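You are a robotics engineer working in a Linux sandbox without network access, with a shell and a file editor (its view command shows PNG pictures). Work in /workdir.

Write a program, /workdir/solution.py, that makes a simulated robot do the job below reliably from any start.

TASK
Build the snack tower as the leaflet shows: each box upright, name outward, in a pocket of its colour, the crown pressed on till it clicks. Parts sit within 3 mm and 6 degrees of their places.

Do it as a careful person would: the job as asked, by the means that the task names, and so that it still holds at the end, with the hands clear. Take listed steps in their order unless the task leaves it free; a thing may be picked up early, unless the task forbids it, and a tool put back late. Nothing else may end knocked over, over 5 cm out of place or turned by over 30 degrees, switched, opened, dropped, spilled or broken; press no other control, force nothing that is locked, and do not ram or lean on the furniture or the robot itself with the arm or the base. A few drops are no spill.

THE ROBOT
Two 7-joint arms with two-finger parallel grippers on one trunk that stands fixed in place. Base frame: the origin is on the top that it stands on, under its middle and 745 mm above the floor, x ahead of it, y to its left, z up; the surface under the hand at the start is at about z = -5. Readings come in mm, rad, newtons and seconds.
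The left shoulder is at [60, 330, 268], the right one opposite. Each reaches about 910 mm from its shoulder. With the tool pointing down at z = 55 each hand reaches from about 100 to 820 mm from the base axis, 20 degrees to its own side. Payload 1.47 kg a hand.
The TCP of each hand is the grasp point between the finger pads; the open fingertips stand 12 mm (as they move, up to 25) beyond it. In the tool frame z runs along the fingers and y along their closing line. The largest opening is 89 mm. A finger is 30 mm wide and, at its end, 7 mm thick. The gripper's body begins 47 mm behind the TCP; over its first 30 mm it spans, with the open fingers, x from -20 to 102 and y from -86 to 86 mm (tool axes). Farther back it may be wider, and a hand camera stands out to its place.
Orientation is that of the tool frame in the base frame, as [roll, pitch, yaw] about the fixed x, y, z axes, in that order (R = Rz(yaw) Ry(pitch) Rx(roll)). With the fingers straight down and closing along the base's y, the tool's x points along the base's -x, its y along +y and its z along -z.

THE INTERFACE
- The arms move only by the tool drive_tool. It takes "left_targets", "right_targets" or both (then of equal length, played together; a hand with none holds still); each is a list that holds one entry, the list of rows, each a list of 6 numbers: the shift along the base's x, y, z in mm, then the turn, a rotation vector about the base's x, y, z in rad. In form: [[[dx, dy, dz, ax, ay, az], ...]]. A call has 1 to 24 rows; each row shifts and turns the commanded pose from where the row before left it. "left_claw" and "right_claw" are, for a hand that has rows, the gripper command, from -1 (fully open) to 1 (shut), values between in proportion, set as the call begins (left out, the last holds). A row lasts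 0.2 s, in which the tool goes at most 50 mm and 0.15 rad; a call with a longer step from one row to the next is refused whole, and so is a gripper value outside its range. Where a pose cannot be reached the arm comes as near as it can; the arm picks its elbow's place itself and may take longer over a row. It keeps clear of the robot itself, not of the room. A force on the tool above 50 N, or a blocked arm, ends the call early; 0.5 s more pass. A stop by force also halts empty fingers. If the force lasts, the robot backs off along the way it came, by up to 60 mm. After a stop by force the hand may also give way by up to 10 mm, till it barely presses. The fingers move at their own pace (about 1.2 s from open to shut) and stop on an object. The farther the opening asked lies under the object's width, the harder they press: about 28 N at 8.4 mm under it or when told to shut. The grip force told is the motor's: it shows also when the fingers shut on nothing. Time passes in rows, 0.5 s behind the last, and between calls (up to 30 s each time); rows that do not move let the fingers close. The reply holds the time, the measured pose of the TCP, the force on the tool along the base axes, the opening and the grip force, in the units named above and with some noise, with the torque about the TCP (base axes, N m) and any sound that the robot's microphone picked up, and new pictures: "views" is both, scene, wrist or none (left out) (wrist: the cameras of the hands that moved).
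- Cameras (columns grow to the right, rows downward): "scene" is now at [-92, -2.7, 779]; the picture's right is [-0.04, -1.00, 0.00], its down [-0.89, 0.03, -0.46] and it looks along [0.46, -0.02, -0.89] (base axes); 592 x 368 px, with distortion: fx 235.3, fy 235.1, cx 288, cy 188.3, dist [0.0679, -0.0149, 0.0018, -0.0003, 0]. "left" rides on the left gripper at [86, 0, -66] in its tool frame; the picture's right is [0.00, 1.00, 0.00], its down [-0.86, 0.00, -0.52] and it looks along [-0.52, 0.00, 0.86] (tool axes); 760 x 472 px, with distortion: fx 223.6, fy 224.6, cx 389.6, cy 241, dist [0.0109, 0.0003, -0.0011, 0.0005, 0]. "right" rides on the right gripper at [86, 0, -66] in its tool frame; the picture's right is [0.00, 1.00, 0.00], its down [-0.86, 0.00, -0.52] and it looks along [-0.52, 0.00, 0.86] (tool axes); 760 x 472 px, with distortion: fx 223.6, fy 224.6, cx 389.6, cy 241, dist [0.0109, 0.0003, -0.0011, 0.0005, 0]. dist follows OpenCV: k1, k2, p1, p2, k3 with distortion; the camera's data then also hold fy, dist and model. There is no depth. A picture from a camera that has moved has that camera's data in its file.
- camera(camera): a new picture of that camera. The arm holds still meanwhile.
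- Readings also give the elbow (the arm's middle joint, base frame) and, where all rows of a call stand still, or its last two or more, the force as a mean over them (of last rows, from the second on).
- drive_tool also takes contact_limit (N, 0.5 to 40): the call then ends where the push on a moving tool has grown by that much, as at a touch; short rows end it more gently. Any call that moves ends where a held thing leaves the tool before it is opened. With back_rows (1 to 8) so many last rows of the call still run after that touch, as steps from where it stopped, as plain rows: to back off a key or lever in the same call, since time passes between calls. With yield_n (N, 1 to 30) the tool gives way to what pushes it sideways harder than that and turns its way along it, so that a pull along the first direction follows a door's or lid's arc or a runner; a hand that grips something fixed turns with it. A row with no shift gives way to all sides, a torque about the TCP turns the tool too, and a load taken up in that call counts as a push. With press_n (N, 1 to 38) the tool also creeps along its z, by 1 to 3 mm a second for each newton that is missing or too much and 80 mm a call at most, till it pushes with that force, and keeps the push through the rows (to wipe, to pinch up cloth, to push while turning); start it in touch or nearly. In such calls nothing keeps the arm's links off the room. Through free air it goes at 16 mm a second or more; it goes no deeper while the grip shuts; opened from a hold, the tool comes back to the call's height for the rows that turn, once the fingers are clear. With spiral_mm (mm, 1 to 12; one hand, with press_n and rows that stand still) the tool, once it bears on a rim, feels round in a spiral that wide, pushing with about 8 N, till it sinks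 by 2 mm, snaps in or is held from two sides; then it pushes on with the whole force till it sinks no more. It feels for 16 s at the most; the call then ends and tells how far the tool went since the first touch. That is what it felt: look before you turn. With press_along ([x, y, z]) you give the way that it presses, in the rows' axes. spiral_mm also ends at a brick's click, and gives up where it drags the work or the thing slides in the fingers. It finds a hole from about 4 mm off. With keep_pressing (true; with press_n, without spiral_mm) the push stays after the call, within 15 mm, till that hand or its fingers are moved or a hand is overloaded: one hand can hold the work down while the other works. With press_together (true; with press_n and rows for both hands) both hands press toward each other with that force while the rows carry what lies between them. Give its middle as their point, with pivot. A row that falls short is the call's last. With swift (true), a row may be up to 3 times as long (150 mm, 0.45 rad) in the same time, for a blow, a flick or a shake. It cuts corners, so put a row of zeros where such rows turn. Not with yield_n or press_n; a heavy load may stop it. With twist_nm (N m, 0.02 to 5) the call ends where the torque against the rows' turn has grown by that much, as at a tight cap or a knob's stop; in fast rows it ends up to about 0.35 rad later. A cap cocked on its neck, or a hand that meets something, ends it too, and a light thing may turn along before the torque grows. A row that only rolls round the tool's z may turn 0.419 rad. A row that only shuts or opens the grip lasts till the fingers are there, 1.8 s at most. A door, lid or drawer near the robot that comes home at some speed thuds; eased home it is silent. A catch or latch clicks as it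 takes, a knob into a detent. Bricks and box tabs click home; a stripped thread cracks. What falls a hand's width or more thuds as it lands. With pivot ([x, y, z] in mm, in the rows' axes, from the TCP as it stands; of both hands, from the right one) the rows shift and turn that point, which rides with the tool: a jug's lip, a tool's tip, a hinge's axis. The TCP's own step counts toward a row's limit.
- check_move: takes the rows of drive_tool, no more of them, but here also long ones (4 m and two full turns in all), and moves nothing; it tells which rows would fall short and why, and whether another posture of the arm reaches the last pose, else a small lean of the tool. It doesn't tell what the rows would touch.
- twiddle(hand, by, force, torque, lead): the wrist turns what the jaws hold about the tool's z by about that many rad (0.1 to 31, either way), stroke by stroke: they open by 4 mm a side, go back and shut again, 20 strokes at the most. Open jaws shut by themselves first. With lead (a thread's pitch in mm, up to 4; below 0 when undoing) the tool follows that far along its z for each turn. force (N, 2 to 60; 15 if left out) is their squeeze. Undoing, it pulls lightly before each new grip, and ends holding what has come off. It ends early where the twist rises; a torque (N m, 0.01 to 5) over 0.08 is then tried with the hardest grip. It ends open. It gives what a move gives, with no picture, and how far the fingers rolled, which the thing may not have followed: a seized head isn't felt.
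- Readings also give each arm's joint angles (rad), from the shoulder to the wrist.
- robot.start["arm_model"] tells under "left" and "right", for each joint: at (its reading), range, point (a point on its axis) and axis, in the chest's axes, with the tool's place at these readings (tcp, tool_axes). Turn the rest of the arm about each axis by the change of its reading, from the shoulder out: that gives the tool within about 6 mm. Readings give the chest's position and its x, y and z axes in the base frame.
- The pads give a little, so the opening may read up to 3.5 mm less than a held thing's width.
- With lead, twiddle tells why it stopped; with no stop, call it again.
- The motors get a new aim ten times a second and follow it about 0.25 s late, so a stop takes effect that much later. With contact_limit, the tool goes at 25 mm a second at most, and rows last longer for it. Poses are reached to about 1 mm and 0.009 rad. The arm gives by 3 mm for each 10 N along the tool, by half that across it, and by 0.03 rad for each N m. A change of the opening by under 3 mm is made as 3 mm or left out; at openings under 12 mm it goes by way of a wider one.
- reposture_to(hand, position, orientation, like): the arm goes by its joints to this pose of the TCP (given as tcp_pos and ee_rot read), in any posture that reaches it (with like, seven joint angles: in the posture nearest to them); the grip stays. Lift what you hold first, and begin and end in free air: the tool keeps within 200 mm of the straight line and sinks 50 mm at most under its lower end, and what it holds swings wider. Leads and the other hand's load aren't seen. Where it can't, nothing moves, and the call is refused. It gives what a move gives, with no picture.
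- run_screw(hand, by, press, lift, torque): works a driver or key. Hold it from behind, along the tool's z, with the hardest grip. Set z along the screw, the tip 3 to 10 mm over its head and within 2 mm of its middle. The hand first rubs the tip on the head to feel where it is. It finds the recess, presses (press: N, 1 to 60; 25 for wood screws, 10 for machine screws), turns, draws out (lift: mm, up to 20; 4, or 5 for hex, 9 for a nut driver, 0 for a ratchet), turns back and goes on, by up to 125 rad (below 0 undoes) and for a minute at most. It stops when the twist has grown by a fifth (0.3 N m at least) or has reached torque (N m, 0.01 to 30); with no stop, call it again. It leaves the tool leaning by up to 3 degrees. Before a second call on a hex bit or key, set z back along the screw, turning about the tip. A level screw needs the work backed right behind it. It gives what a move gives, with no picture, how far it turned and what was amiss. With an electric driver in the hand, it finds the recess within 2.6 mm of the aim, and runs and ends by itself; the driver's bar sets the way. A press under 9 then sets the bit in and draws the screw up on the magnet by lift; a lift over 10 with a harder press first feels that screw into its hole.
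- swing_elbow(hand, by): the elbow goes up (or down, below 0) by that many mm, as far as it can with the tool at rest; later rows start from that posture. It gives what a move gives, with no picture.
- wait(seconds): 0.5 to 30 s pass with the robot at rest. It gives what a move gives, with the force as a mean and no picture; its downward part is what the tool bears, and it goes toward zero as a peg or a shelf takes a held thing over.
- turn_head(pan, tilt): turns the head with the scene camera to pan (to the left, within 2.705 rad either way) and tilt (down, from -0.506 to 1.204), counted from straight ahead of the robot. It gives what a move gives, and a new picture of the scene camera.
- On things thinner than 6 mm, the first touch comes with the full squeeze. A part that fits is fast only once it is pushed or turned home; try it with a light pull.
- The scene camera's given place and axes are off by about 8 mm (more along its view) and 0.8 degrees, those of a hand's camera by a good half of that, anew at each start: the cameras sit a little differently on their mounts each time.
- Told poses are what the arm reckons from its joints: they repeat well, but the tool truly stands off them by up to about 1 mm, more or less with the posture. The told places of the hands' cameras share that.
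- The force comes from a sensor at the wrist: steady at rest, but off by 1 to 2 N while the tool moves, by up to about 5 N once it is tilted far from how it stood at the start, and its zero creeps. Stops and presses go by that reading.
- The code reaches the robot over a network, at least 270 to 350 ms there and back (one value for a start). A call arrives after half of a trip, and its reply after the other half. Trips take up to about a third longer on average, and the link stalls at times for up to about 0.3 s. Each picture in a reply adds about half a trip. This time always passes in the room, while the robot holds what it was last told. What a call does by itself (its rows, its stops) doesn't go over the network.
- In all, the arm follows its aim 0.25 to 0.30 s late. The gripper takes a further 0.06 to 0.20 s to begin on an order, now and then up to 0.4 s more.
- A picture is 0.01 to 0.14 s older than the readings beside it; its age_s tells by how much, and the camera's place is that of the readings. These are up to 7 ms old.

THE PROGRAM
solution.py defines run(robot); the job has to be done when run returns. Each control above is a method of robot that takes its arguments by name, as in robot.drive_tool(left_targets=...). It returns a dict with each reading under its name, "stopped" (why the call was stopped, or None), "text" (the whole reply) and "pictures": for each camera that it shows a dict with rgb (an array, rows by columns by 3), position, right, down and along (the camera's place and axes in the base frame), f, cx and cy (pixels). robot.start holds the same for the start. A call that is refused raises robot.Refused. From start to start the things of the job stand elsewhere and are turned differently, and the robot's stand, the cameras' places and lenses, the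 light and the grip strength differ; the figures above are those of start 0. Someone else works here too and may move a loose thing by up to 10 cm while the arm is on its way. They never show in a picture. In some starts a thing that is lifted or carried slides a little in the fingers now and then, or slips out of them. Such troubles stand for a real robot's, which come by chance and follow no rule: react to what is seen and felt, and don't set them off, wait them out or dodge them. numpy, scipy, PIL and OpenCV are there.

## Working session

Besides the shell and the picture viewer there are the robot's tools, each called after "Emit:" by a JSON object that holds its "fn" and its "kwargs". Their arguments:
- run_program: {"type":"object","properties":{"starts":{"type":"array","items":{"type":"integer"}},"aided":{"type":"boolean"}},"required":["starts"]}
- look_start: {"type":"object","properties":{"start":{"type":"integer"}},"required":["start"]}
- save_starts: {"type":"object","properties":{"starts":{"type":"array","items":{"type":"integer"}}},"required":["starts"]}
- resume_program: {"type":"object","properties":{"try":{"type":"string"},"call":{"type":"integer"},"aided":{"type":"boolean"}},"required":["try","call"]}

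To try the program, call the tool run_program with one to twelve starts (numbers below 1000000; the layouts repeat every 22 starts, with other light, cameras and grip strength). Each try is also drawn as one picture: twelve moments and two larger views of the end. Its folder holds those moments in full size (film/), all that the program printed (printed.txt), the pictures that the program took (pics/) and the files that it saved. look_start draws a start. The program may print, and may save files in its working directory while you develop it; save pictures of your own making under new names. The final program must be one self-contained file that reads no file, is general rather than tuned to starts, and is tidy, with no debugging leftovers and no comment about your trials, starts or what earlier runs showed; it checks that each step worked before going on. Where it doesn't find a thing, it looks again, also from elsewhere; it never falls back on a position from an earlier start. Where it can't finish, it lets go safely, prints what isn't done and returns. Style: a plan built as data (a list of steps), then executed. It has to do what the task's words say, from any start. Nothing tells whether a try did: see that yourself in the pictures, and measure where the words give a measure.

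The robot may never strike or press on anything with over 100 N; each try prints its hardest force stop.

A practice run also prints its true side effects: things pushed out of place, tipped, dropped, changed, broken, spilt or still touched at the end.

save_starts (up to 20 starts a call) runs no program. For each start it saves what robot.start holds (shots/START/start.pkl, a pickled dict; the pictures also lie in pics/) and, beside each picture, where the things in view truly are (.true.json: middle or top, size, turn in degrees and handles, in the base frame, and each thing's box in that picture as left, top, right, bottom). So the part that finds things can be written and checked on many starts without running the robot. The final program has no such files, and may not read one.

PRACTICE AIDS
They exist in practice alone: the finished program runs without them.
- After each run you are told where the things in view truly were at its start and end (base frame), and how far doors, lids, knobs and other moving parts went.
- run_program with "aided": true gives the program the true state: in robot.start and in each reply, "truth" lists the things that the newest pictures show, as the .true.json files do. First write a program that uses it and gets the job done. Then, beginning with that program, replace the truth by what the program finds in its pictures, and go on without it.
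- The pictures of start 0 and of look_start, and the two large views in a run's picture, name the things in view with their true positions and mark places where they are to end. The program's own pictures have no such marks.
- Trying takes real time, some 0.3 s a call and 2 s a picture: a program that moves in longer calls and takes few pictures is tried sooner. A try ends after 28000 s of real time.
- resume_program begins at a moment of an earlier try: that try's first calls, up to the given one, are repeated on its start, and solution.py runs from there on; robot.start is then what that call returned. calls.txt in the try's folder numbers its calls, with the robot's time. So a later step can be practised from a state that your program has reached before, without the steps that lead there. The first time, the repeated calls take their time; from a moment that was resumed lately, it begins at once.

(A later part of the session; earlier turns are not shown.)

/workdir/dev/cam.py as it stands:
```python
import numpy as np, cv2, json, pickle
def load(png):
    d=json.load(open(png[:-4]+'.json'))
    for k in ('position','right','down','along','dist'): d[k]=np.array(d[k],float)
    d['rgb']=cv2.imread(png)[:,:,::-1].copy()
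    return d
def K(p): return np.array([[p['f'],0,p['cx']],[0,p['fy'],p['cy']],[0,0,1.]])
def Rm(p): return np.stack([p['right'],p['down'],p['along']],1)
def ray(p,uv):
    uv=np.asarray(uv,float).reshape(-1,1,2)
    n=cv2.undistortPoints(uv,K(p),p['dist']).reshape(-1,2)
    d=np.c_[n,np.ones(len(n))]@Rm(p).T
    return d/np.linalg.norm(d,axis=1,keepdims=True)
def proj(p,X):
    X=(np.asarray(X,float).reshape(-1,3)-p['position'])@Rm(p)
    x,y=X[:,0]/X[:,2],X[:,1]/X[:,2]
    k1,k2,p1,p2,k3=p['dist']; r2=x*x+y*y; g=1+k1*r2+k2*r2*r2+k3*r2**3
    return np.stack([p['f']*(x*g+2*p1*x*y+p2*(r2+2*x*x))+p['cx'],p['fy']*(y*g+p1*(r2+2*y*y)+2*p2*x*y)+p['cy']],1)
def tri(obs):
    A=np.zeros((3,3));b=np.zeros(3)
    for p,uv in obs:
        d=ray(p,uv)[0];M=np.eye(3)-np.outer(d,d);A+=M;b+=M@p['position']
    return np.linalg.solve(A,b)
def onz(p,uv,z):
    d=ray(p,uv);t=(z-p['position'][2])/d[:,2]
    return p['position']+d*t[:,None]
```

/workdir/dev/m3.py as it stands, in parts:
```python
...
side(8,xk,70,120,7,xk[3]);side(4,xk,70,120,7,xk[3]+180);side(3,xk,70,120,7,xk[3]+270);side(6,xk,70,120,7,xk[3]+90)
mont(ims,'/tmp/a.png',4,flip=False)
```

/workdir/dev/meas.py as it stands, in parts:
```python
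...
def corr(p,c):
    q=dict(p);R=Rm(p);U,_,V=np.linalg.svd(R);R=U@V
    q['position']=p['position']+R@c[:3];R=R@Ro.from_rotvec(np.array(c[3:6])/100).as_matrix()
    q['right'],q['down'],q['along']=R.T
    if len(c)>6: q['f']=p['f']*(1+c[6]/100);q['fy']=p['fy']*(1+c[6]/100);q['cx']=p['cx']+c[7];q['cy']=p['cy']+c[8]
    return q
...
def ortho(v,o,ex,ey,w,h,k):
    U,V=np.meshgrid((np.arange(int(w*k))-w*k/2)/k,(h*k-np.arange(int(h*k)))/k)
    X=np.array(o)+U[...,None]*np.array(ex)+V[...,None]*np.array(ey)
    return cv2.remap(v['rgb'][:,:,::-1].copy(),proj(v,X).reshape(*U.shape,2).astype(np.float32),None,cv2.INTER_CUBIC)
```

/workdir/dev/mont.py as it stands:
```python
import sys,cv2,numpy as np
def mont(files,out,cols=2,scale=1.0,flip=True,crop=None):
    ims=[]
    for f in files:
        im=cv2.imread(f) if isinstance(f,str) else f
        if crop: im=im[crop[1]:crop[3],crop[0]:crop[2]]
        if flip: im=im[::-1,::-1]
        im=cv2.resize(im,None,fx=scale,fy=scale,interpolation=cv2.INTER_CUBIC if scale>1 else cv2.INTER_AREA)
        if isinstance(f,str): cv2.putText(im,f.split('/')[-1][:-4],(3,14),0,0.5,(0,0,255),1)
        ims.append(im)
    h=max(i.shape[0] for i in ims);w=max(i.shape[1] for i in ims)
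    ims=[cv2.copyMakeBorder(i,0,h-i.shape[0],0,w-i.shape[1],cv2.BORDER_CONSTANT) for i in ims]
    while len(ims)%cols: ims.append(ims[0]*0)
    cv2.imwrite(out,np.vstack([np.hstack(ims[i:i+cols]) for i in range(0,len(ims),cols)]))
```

```bash
cd /workdir/dev && cat > m4.py <<'E'
from meas import *
log=pickle.load(open('../runs/013_start0/log.pkl','rb'))
xb,xt,c=pickle.load(open('c0.pkl','rb'));print(c)
def gridded(v,o,ex,ey,w,h,k,z0,step=20):
    im=ortho(v,o,ex,ey,w,h,k);im=(255*(im/255.)**.55).astype(np.uint8);ov=im.copy()
    for z in range(0,int(h),step):
        y=int((h-z)*k);cv2.line(ov,(0,y),(im.shape[1],y),(255,255,0),1);[cv2.putText(i,str(z+z0),(0,y-2),0,.4,(0,0,255),1) for i in (im,ov)]
    for x in range(-int(w/2),int(w/2)+1,step):
        u=int((x+w/2)*k);cv2.line(ov,(u,0),(u,im.shape[0]),(255,255,0),1);[cv2.putText(i,str(x),(u-8,12),0,.35,(0,0,255),1) for i in (im,ov)]
    return cv2.addWeighted(im,.7,ov,.3,0)
ims=[]
for i,off in ((0,20),(2,20),(3,5),(7,0),(6,0),(5,0),(8,0),(9,0),(11,0)):
    l=log[i];r=l['reply'];v=corr({k:np.array(x) if isinstance(x,list) else x for k,x in l['pic'].items()},c);p=np.array(r['right_tcp_pos'])
    ims.append(gridded(v,p+[0,off,-40],[-1,0,0],[0,0,1],240,220,2.2,-40))
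mont(ims,'/tmp/a.png',3,flip=False)
mont([(255*(l['pic']['rgb'][:,:,::-1]/255.)**.6).astype(np.uint8) for l in log[12:]],'/tmp/b.png',2)
E
python3 m4.py
```

```text
[ 0.92 -0.06  1.85 -1.38  0.29 -0.49]
```

View /tmp/a.png

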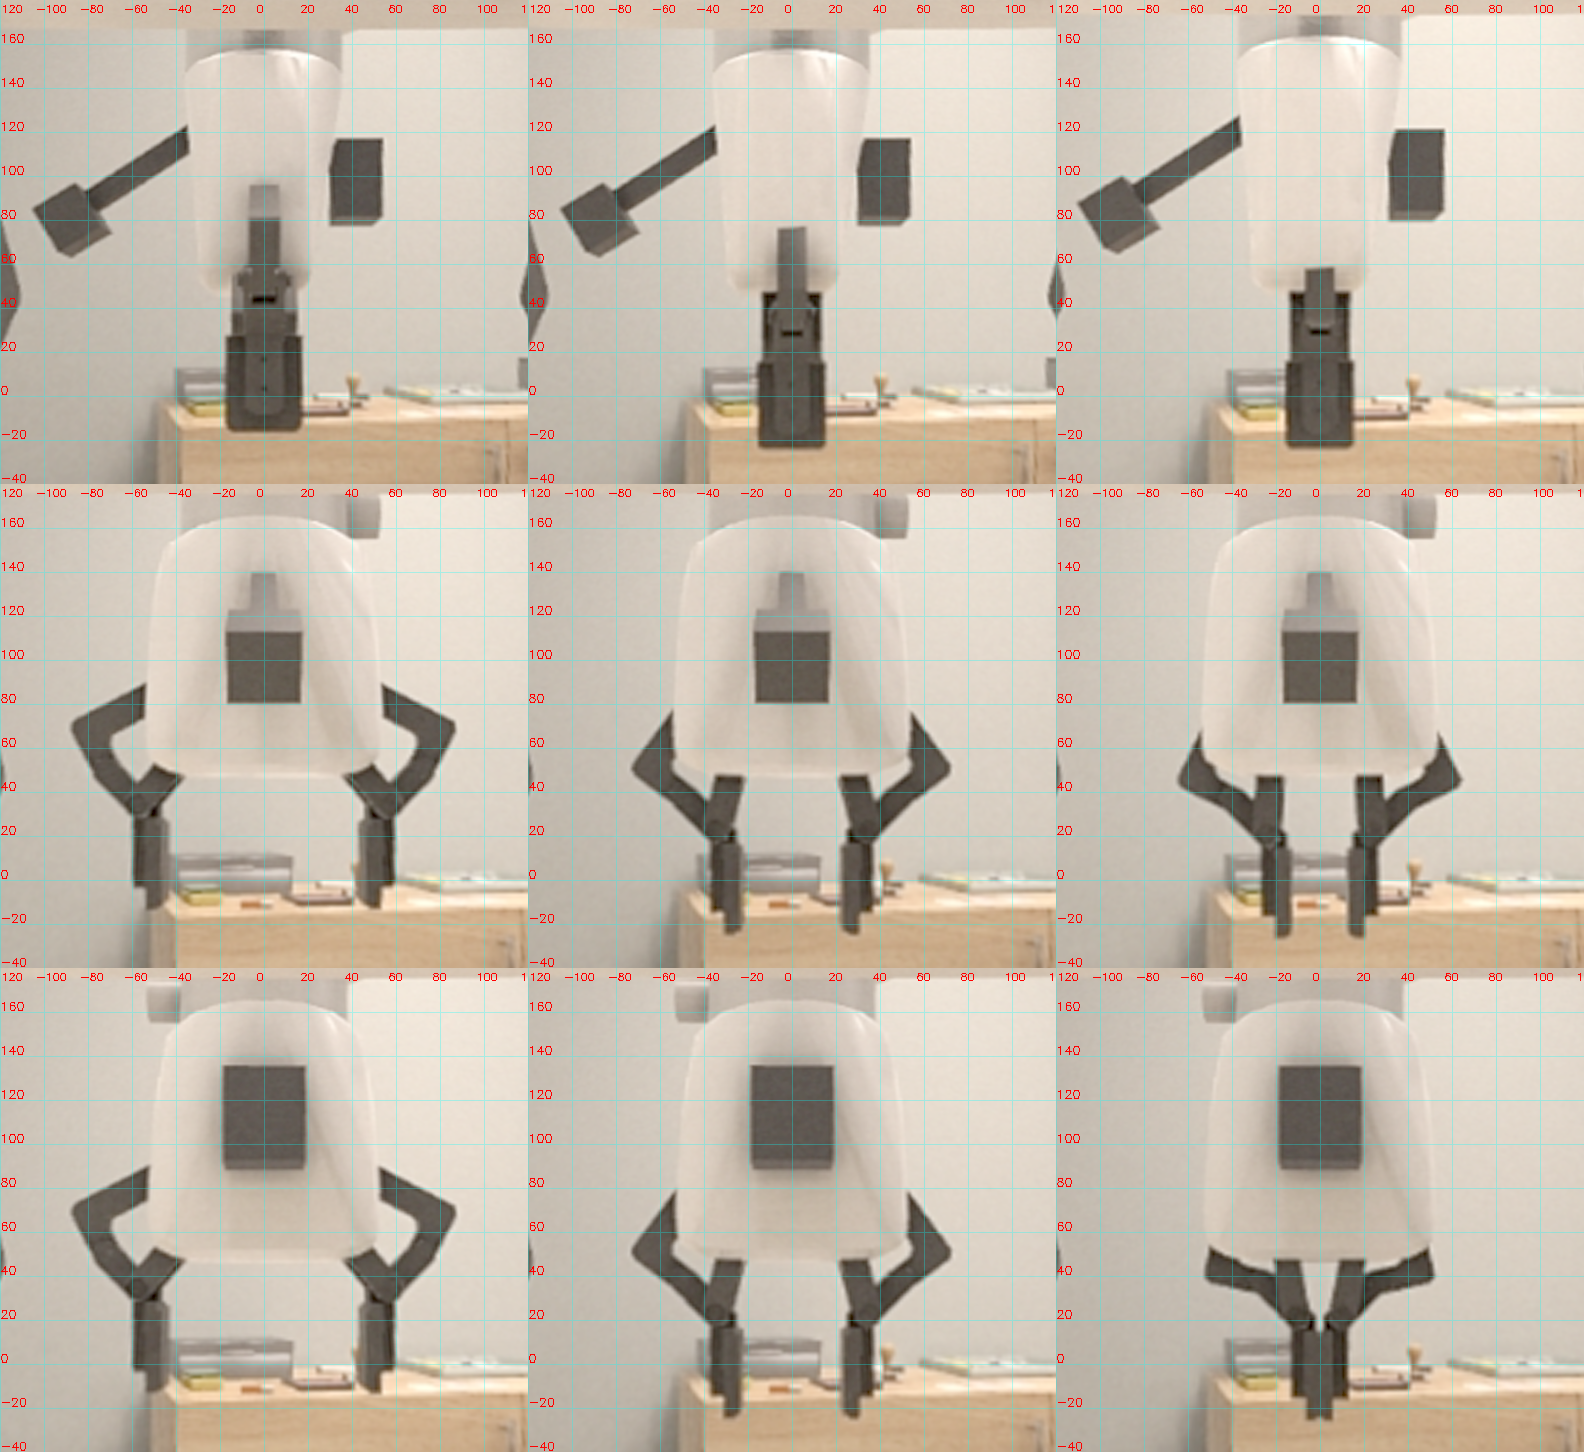

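View /tmp/b.png

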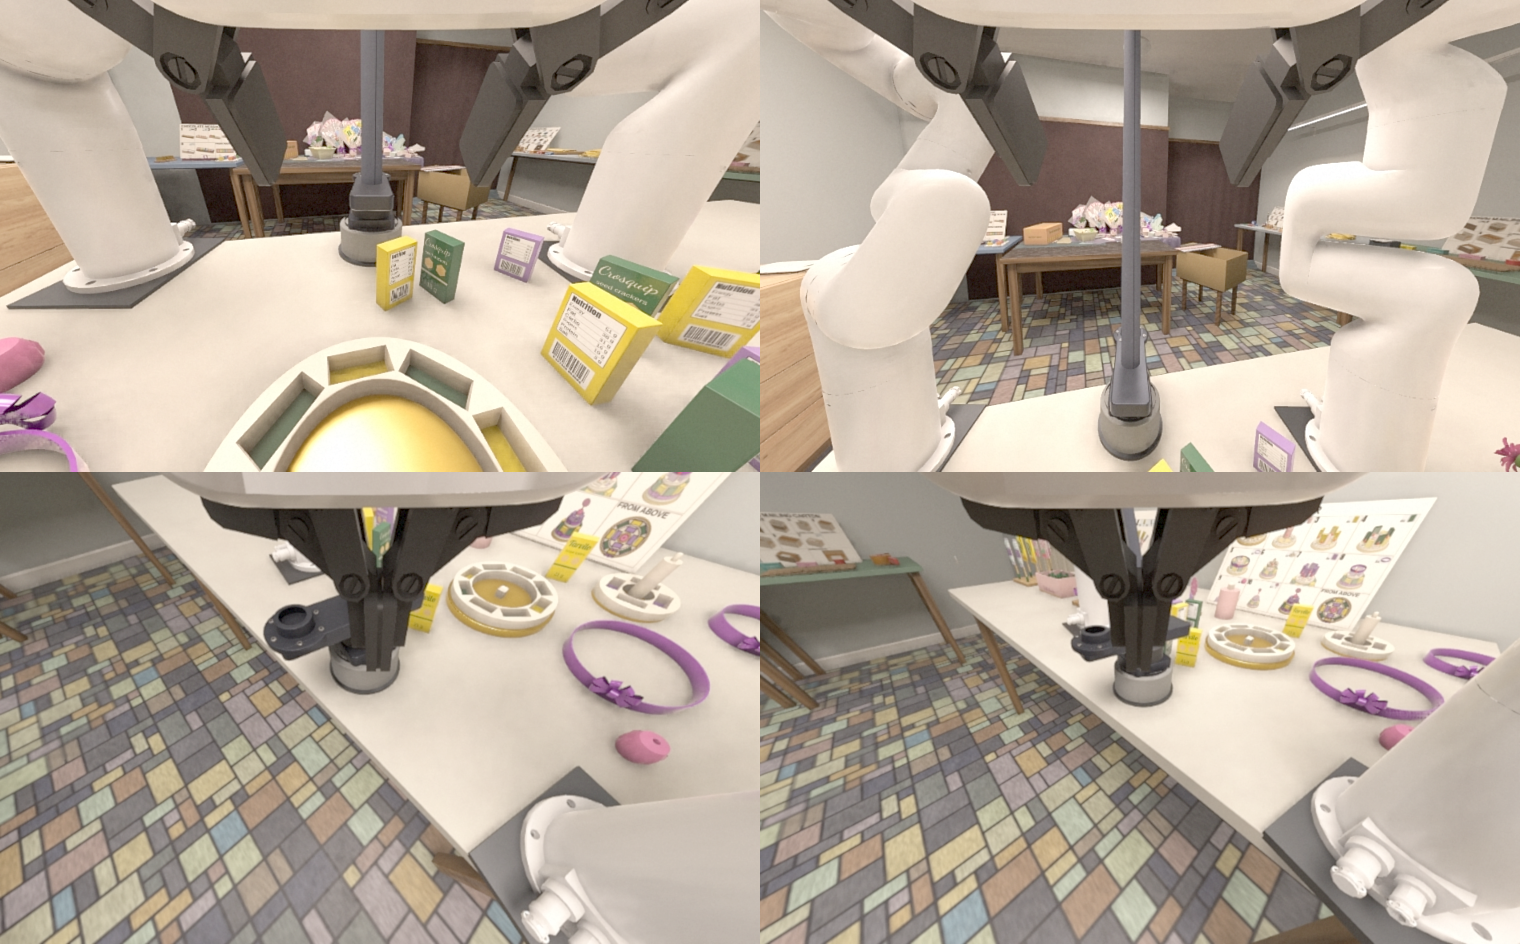

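```bash
cd /workdir/dev
cat > m5.py <<'E'
exec(open('m4.py').read().split('ims=[]')[0])
S=pickle.load(open('surv/0.pkl','rb'))
ims=[]
for l in (S[3],S[5],S[6],log[14],log[15],S[11]):
    v={k:np.array(x) if isinstance(x,list) else x for k,x in l['pic'].items()}
    if l['side']=='left':v=corr(v,c)
    ims.append(gridded(v,[0,0,-40],[1,0,0],[0,0,1],280,300,1.8,-40))
mont(ims,'/tmp/a.png',3,flip=False)
for i in range(22):
    S=pickle.load(open(f'surv/{i}.pkl','rb'));l=S[6];r=l['reply'];s=l['side'];R=Ro.from_euler('xyz',r[s+'_ee_rot']).as_matrix()
    print(S[0]['reply']['head pan, tilt'],(R.T@(np.array(l['pic']['position'])-r[s+'_tcp_pos'])).round(1),end=' | ')
print(S[6]['pic']['along'].tolist(),S[6]['reply']['left_ee_rot'])
E
python3 m5.py
```

```text
[ 0.92 -0.06  1.85 -1.38  0.29 -0.49]
[-0.04, 1.096] [ 86.5   0.3 -65.8] | [-0.592, 0.981] [ 86.8   0.1 -65.7] | [-0.532, 1.044] [ 86.7   0.1 -65.7] | [-0.272, 1.059] [ 89.4   0.3 -63.9] | [-0.738, 0.988] [ 86.8   0.1 -65.9] | [-0.806, 0.932] [ 86.8   0.  -65.9] | [-0.552, 1.077] [ 86.7   0.4 -65.7] | [-0.768, 0.915] [ 86.9   0.3 -65.9] | [-0.302, 1.082] [ 86.8   0.5 -65.8] | [-0.532, 1.066] [ 86.9   0.3 -65.6] | [-0.997, 1.134] [ 86.6  -0.  -66. ] | [0.131, 1.107] [ 86.6   0.3 -66. ] | [-0.494, 1.051] [ 86.8   0.4 -66. ] | [-0.199, 1.087] [ 86.8   0.3 -65.9] | [-0.565, 1.08] [ 86.9   0.1 -66.1] | [-0.08, 1.1] [ 86.9   0.3 -65.9] | [-0.133, 1.098] [ 86.9   0.5 -65.9] | [-0.565, 1.079] [ 86.5   0.5 -65.4] | [-0.365, 1.086] [ 86.8   0.2 -65.7] | [0.056, 1.089] [ 87.1   0.  -65.8] | [0.272, 1.168] [ 86.7   0.1 -65.7] | [-0.023, 1.114] [ 86.9   0.5 -65.5] | [-0.3981, -0.3351, -0.8539] [3.141, 0.003, 0.699]
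```

View /tmp/a.png

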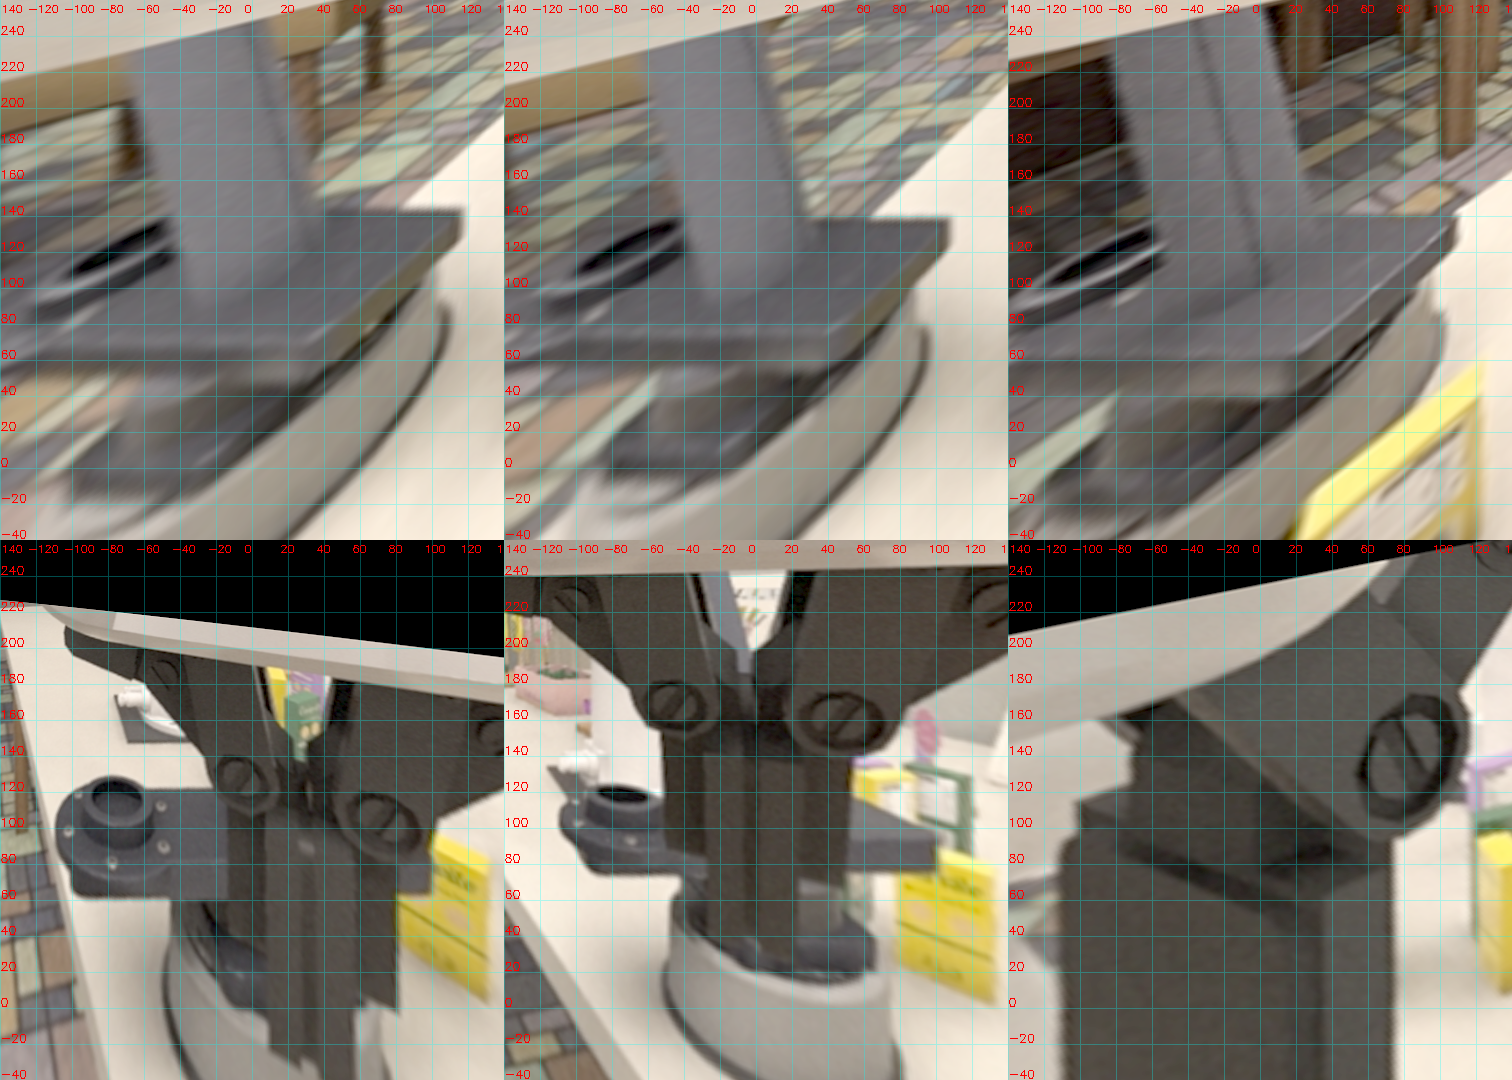

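```bash
cd /workdir/dev
python3 -c "
from mont import *
import pickle
L=pickle.load(open('../runs/008_start0/log.pkl','rb'))
ims=[]
for i in (7,10,13,16,31,34,37,40,49,52,56,59):
    im=L[i]['pic']['rgb'][::-1,::-1,::-1][30:450,150:600].copy();cv2.putText(im,str(i)+' '+str(L[i]['tag']),(5,410),0,.6,(0,0,255),2);ims.append(im)
mont(ims,'/tmp/a.png',4,0.95,flip=False)
"
```

```text
(no output)
```

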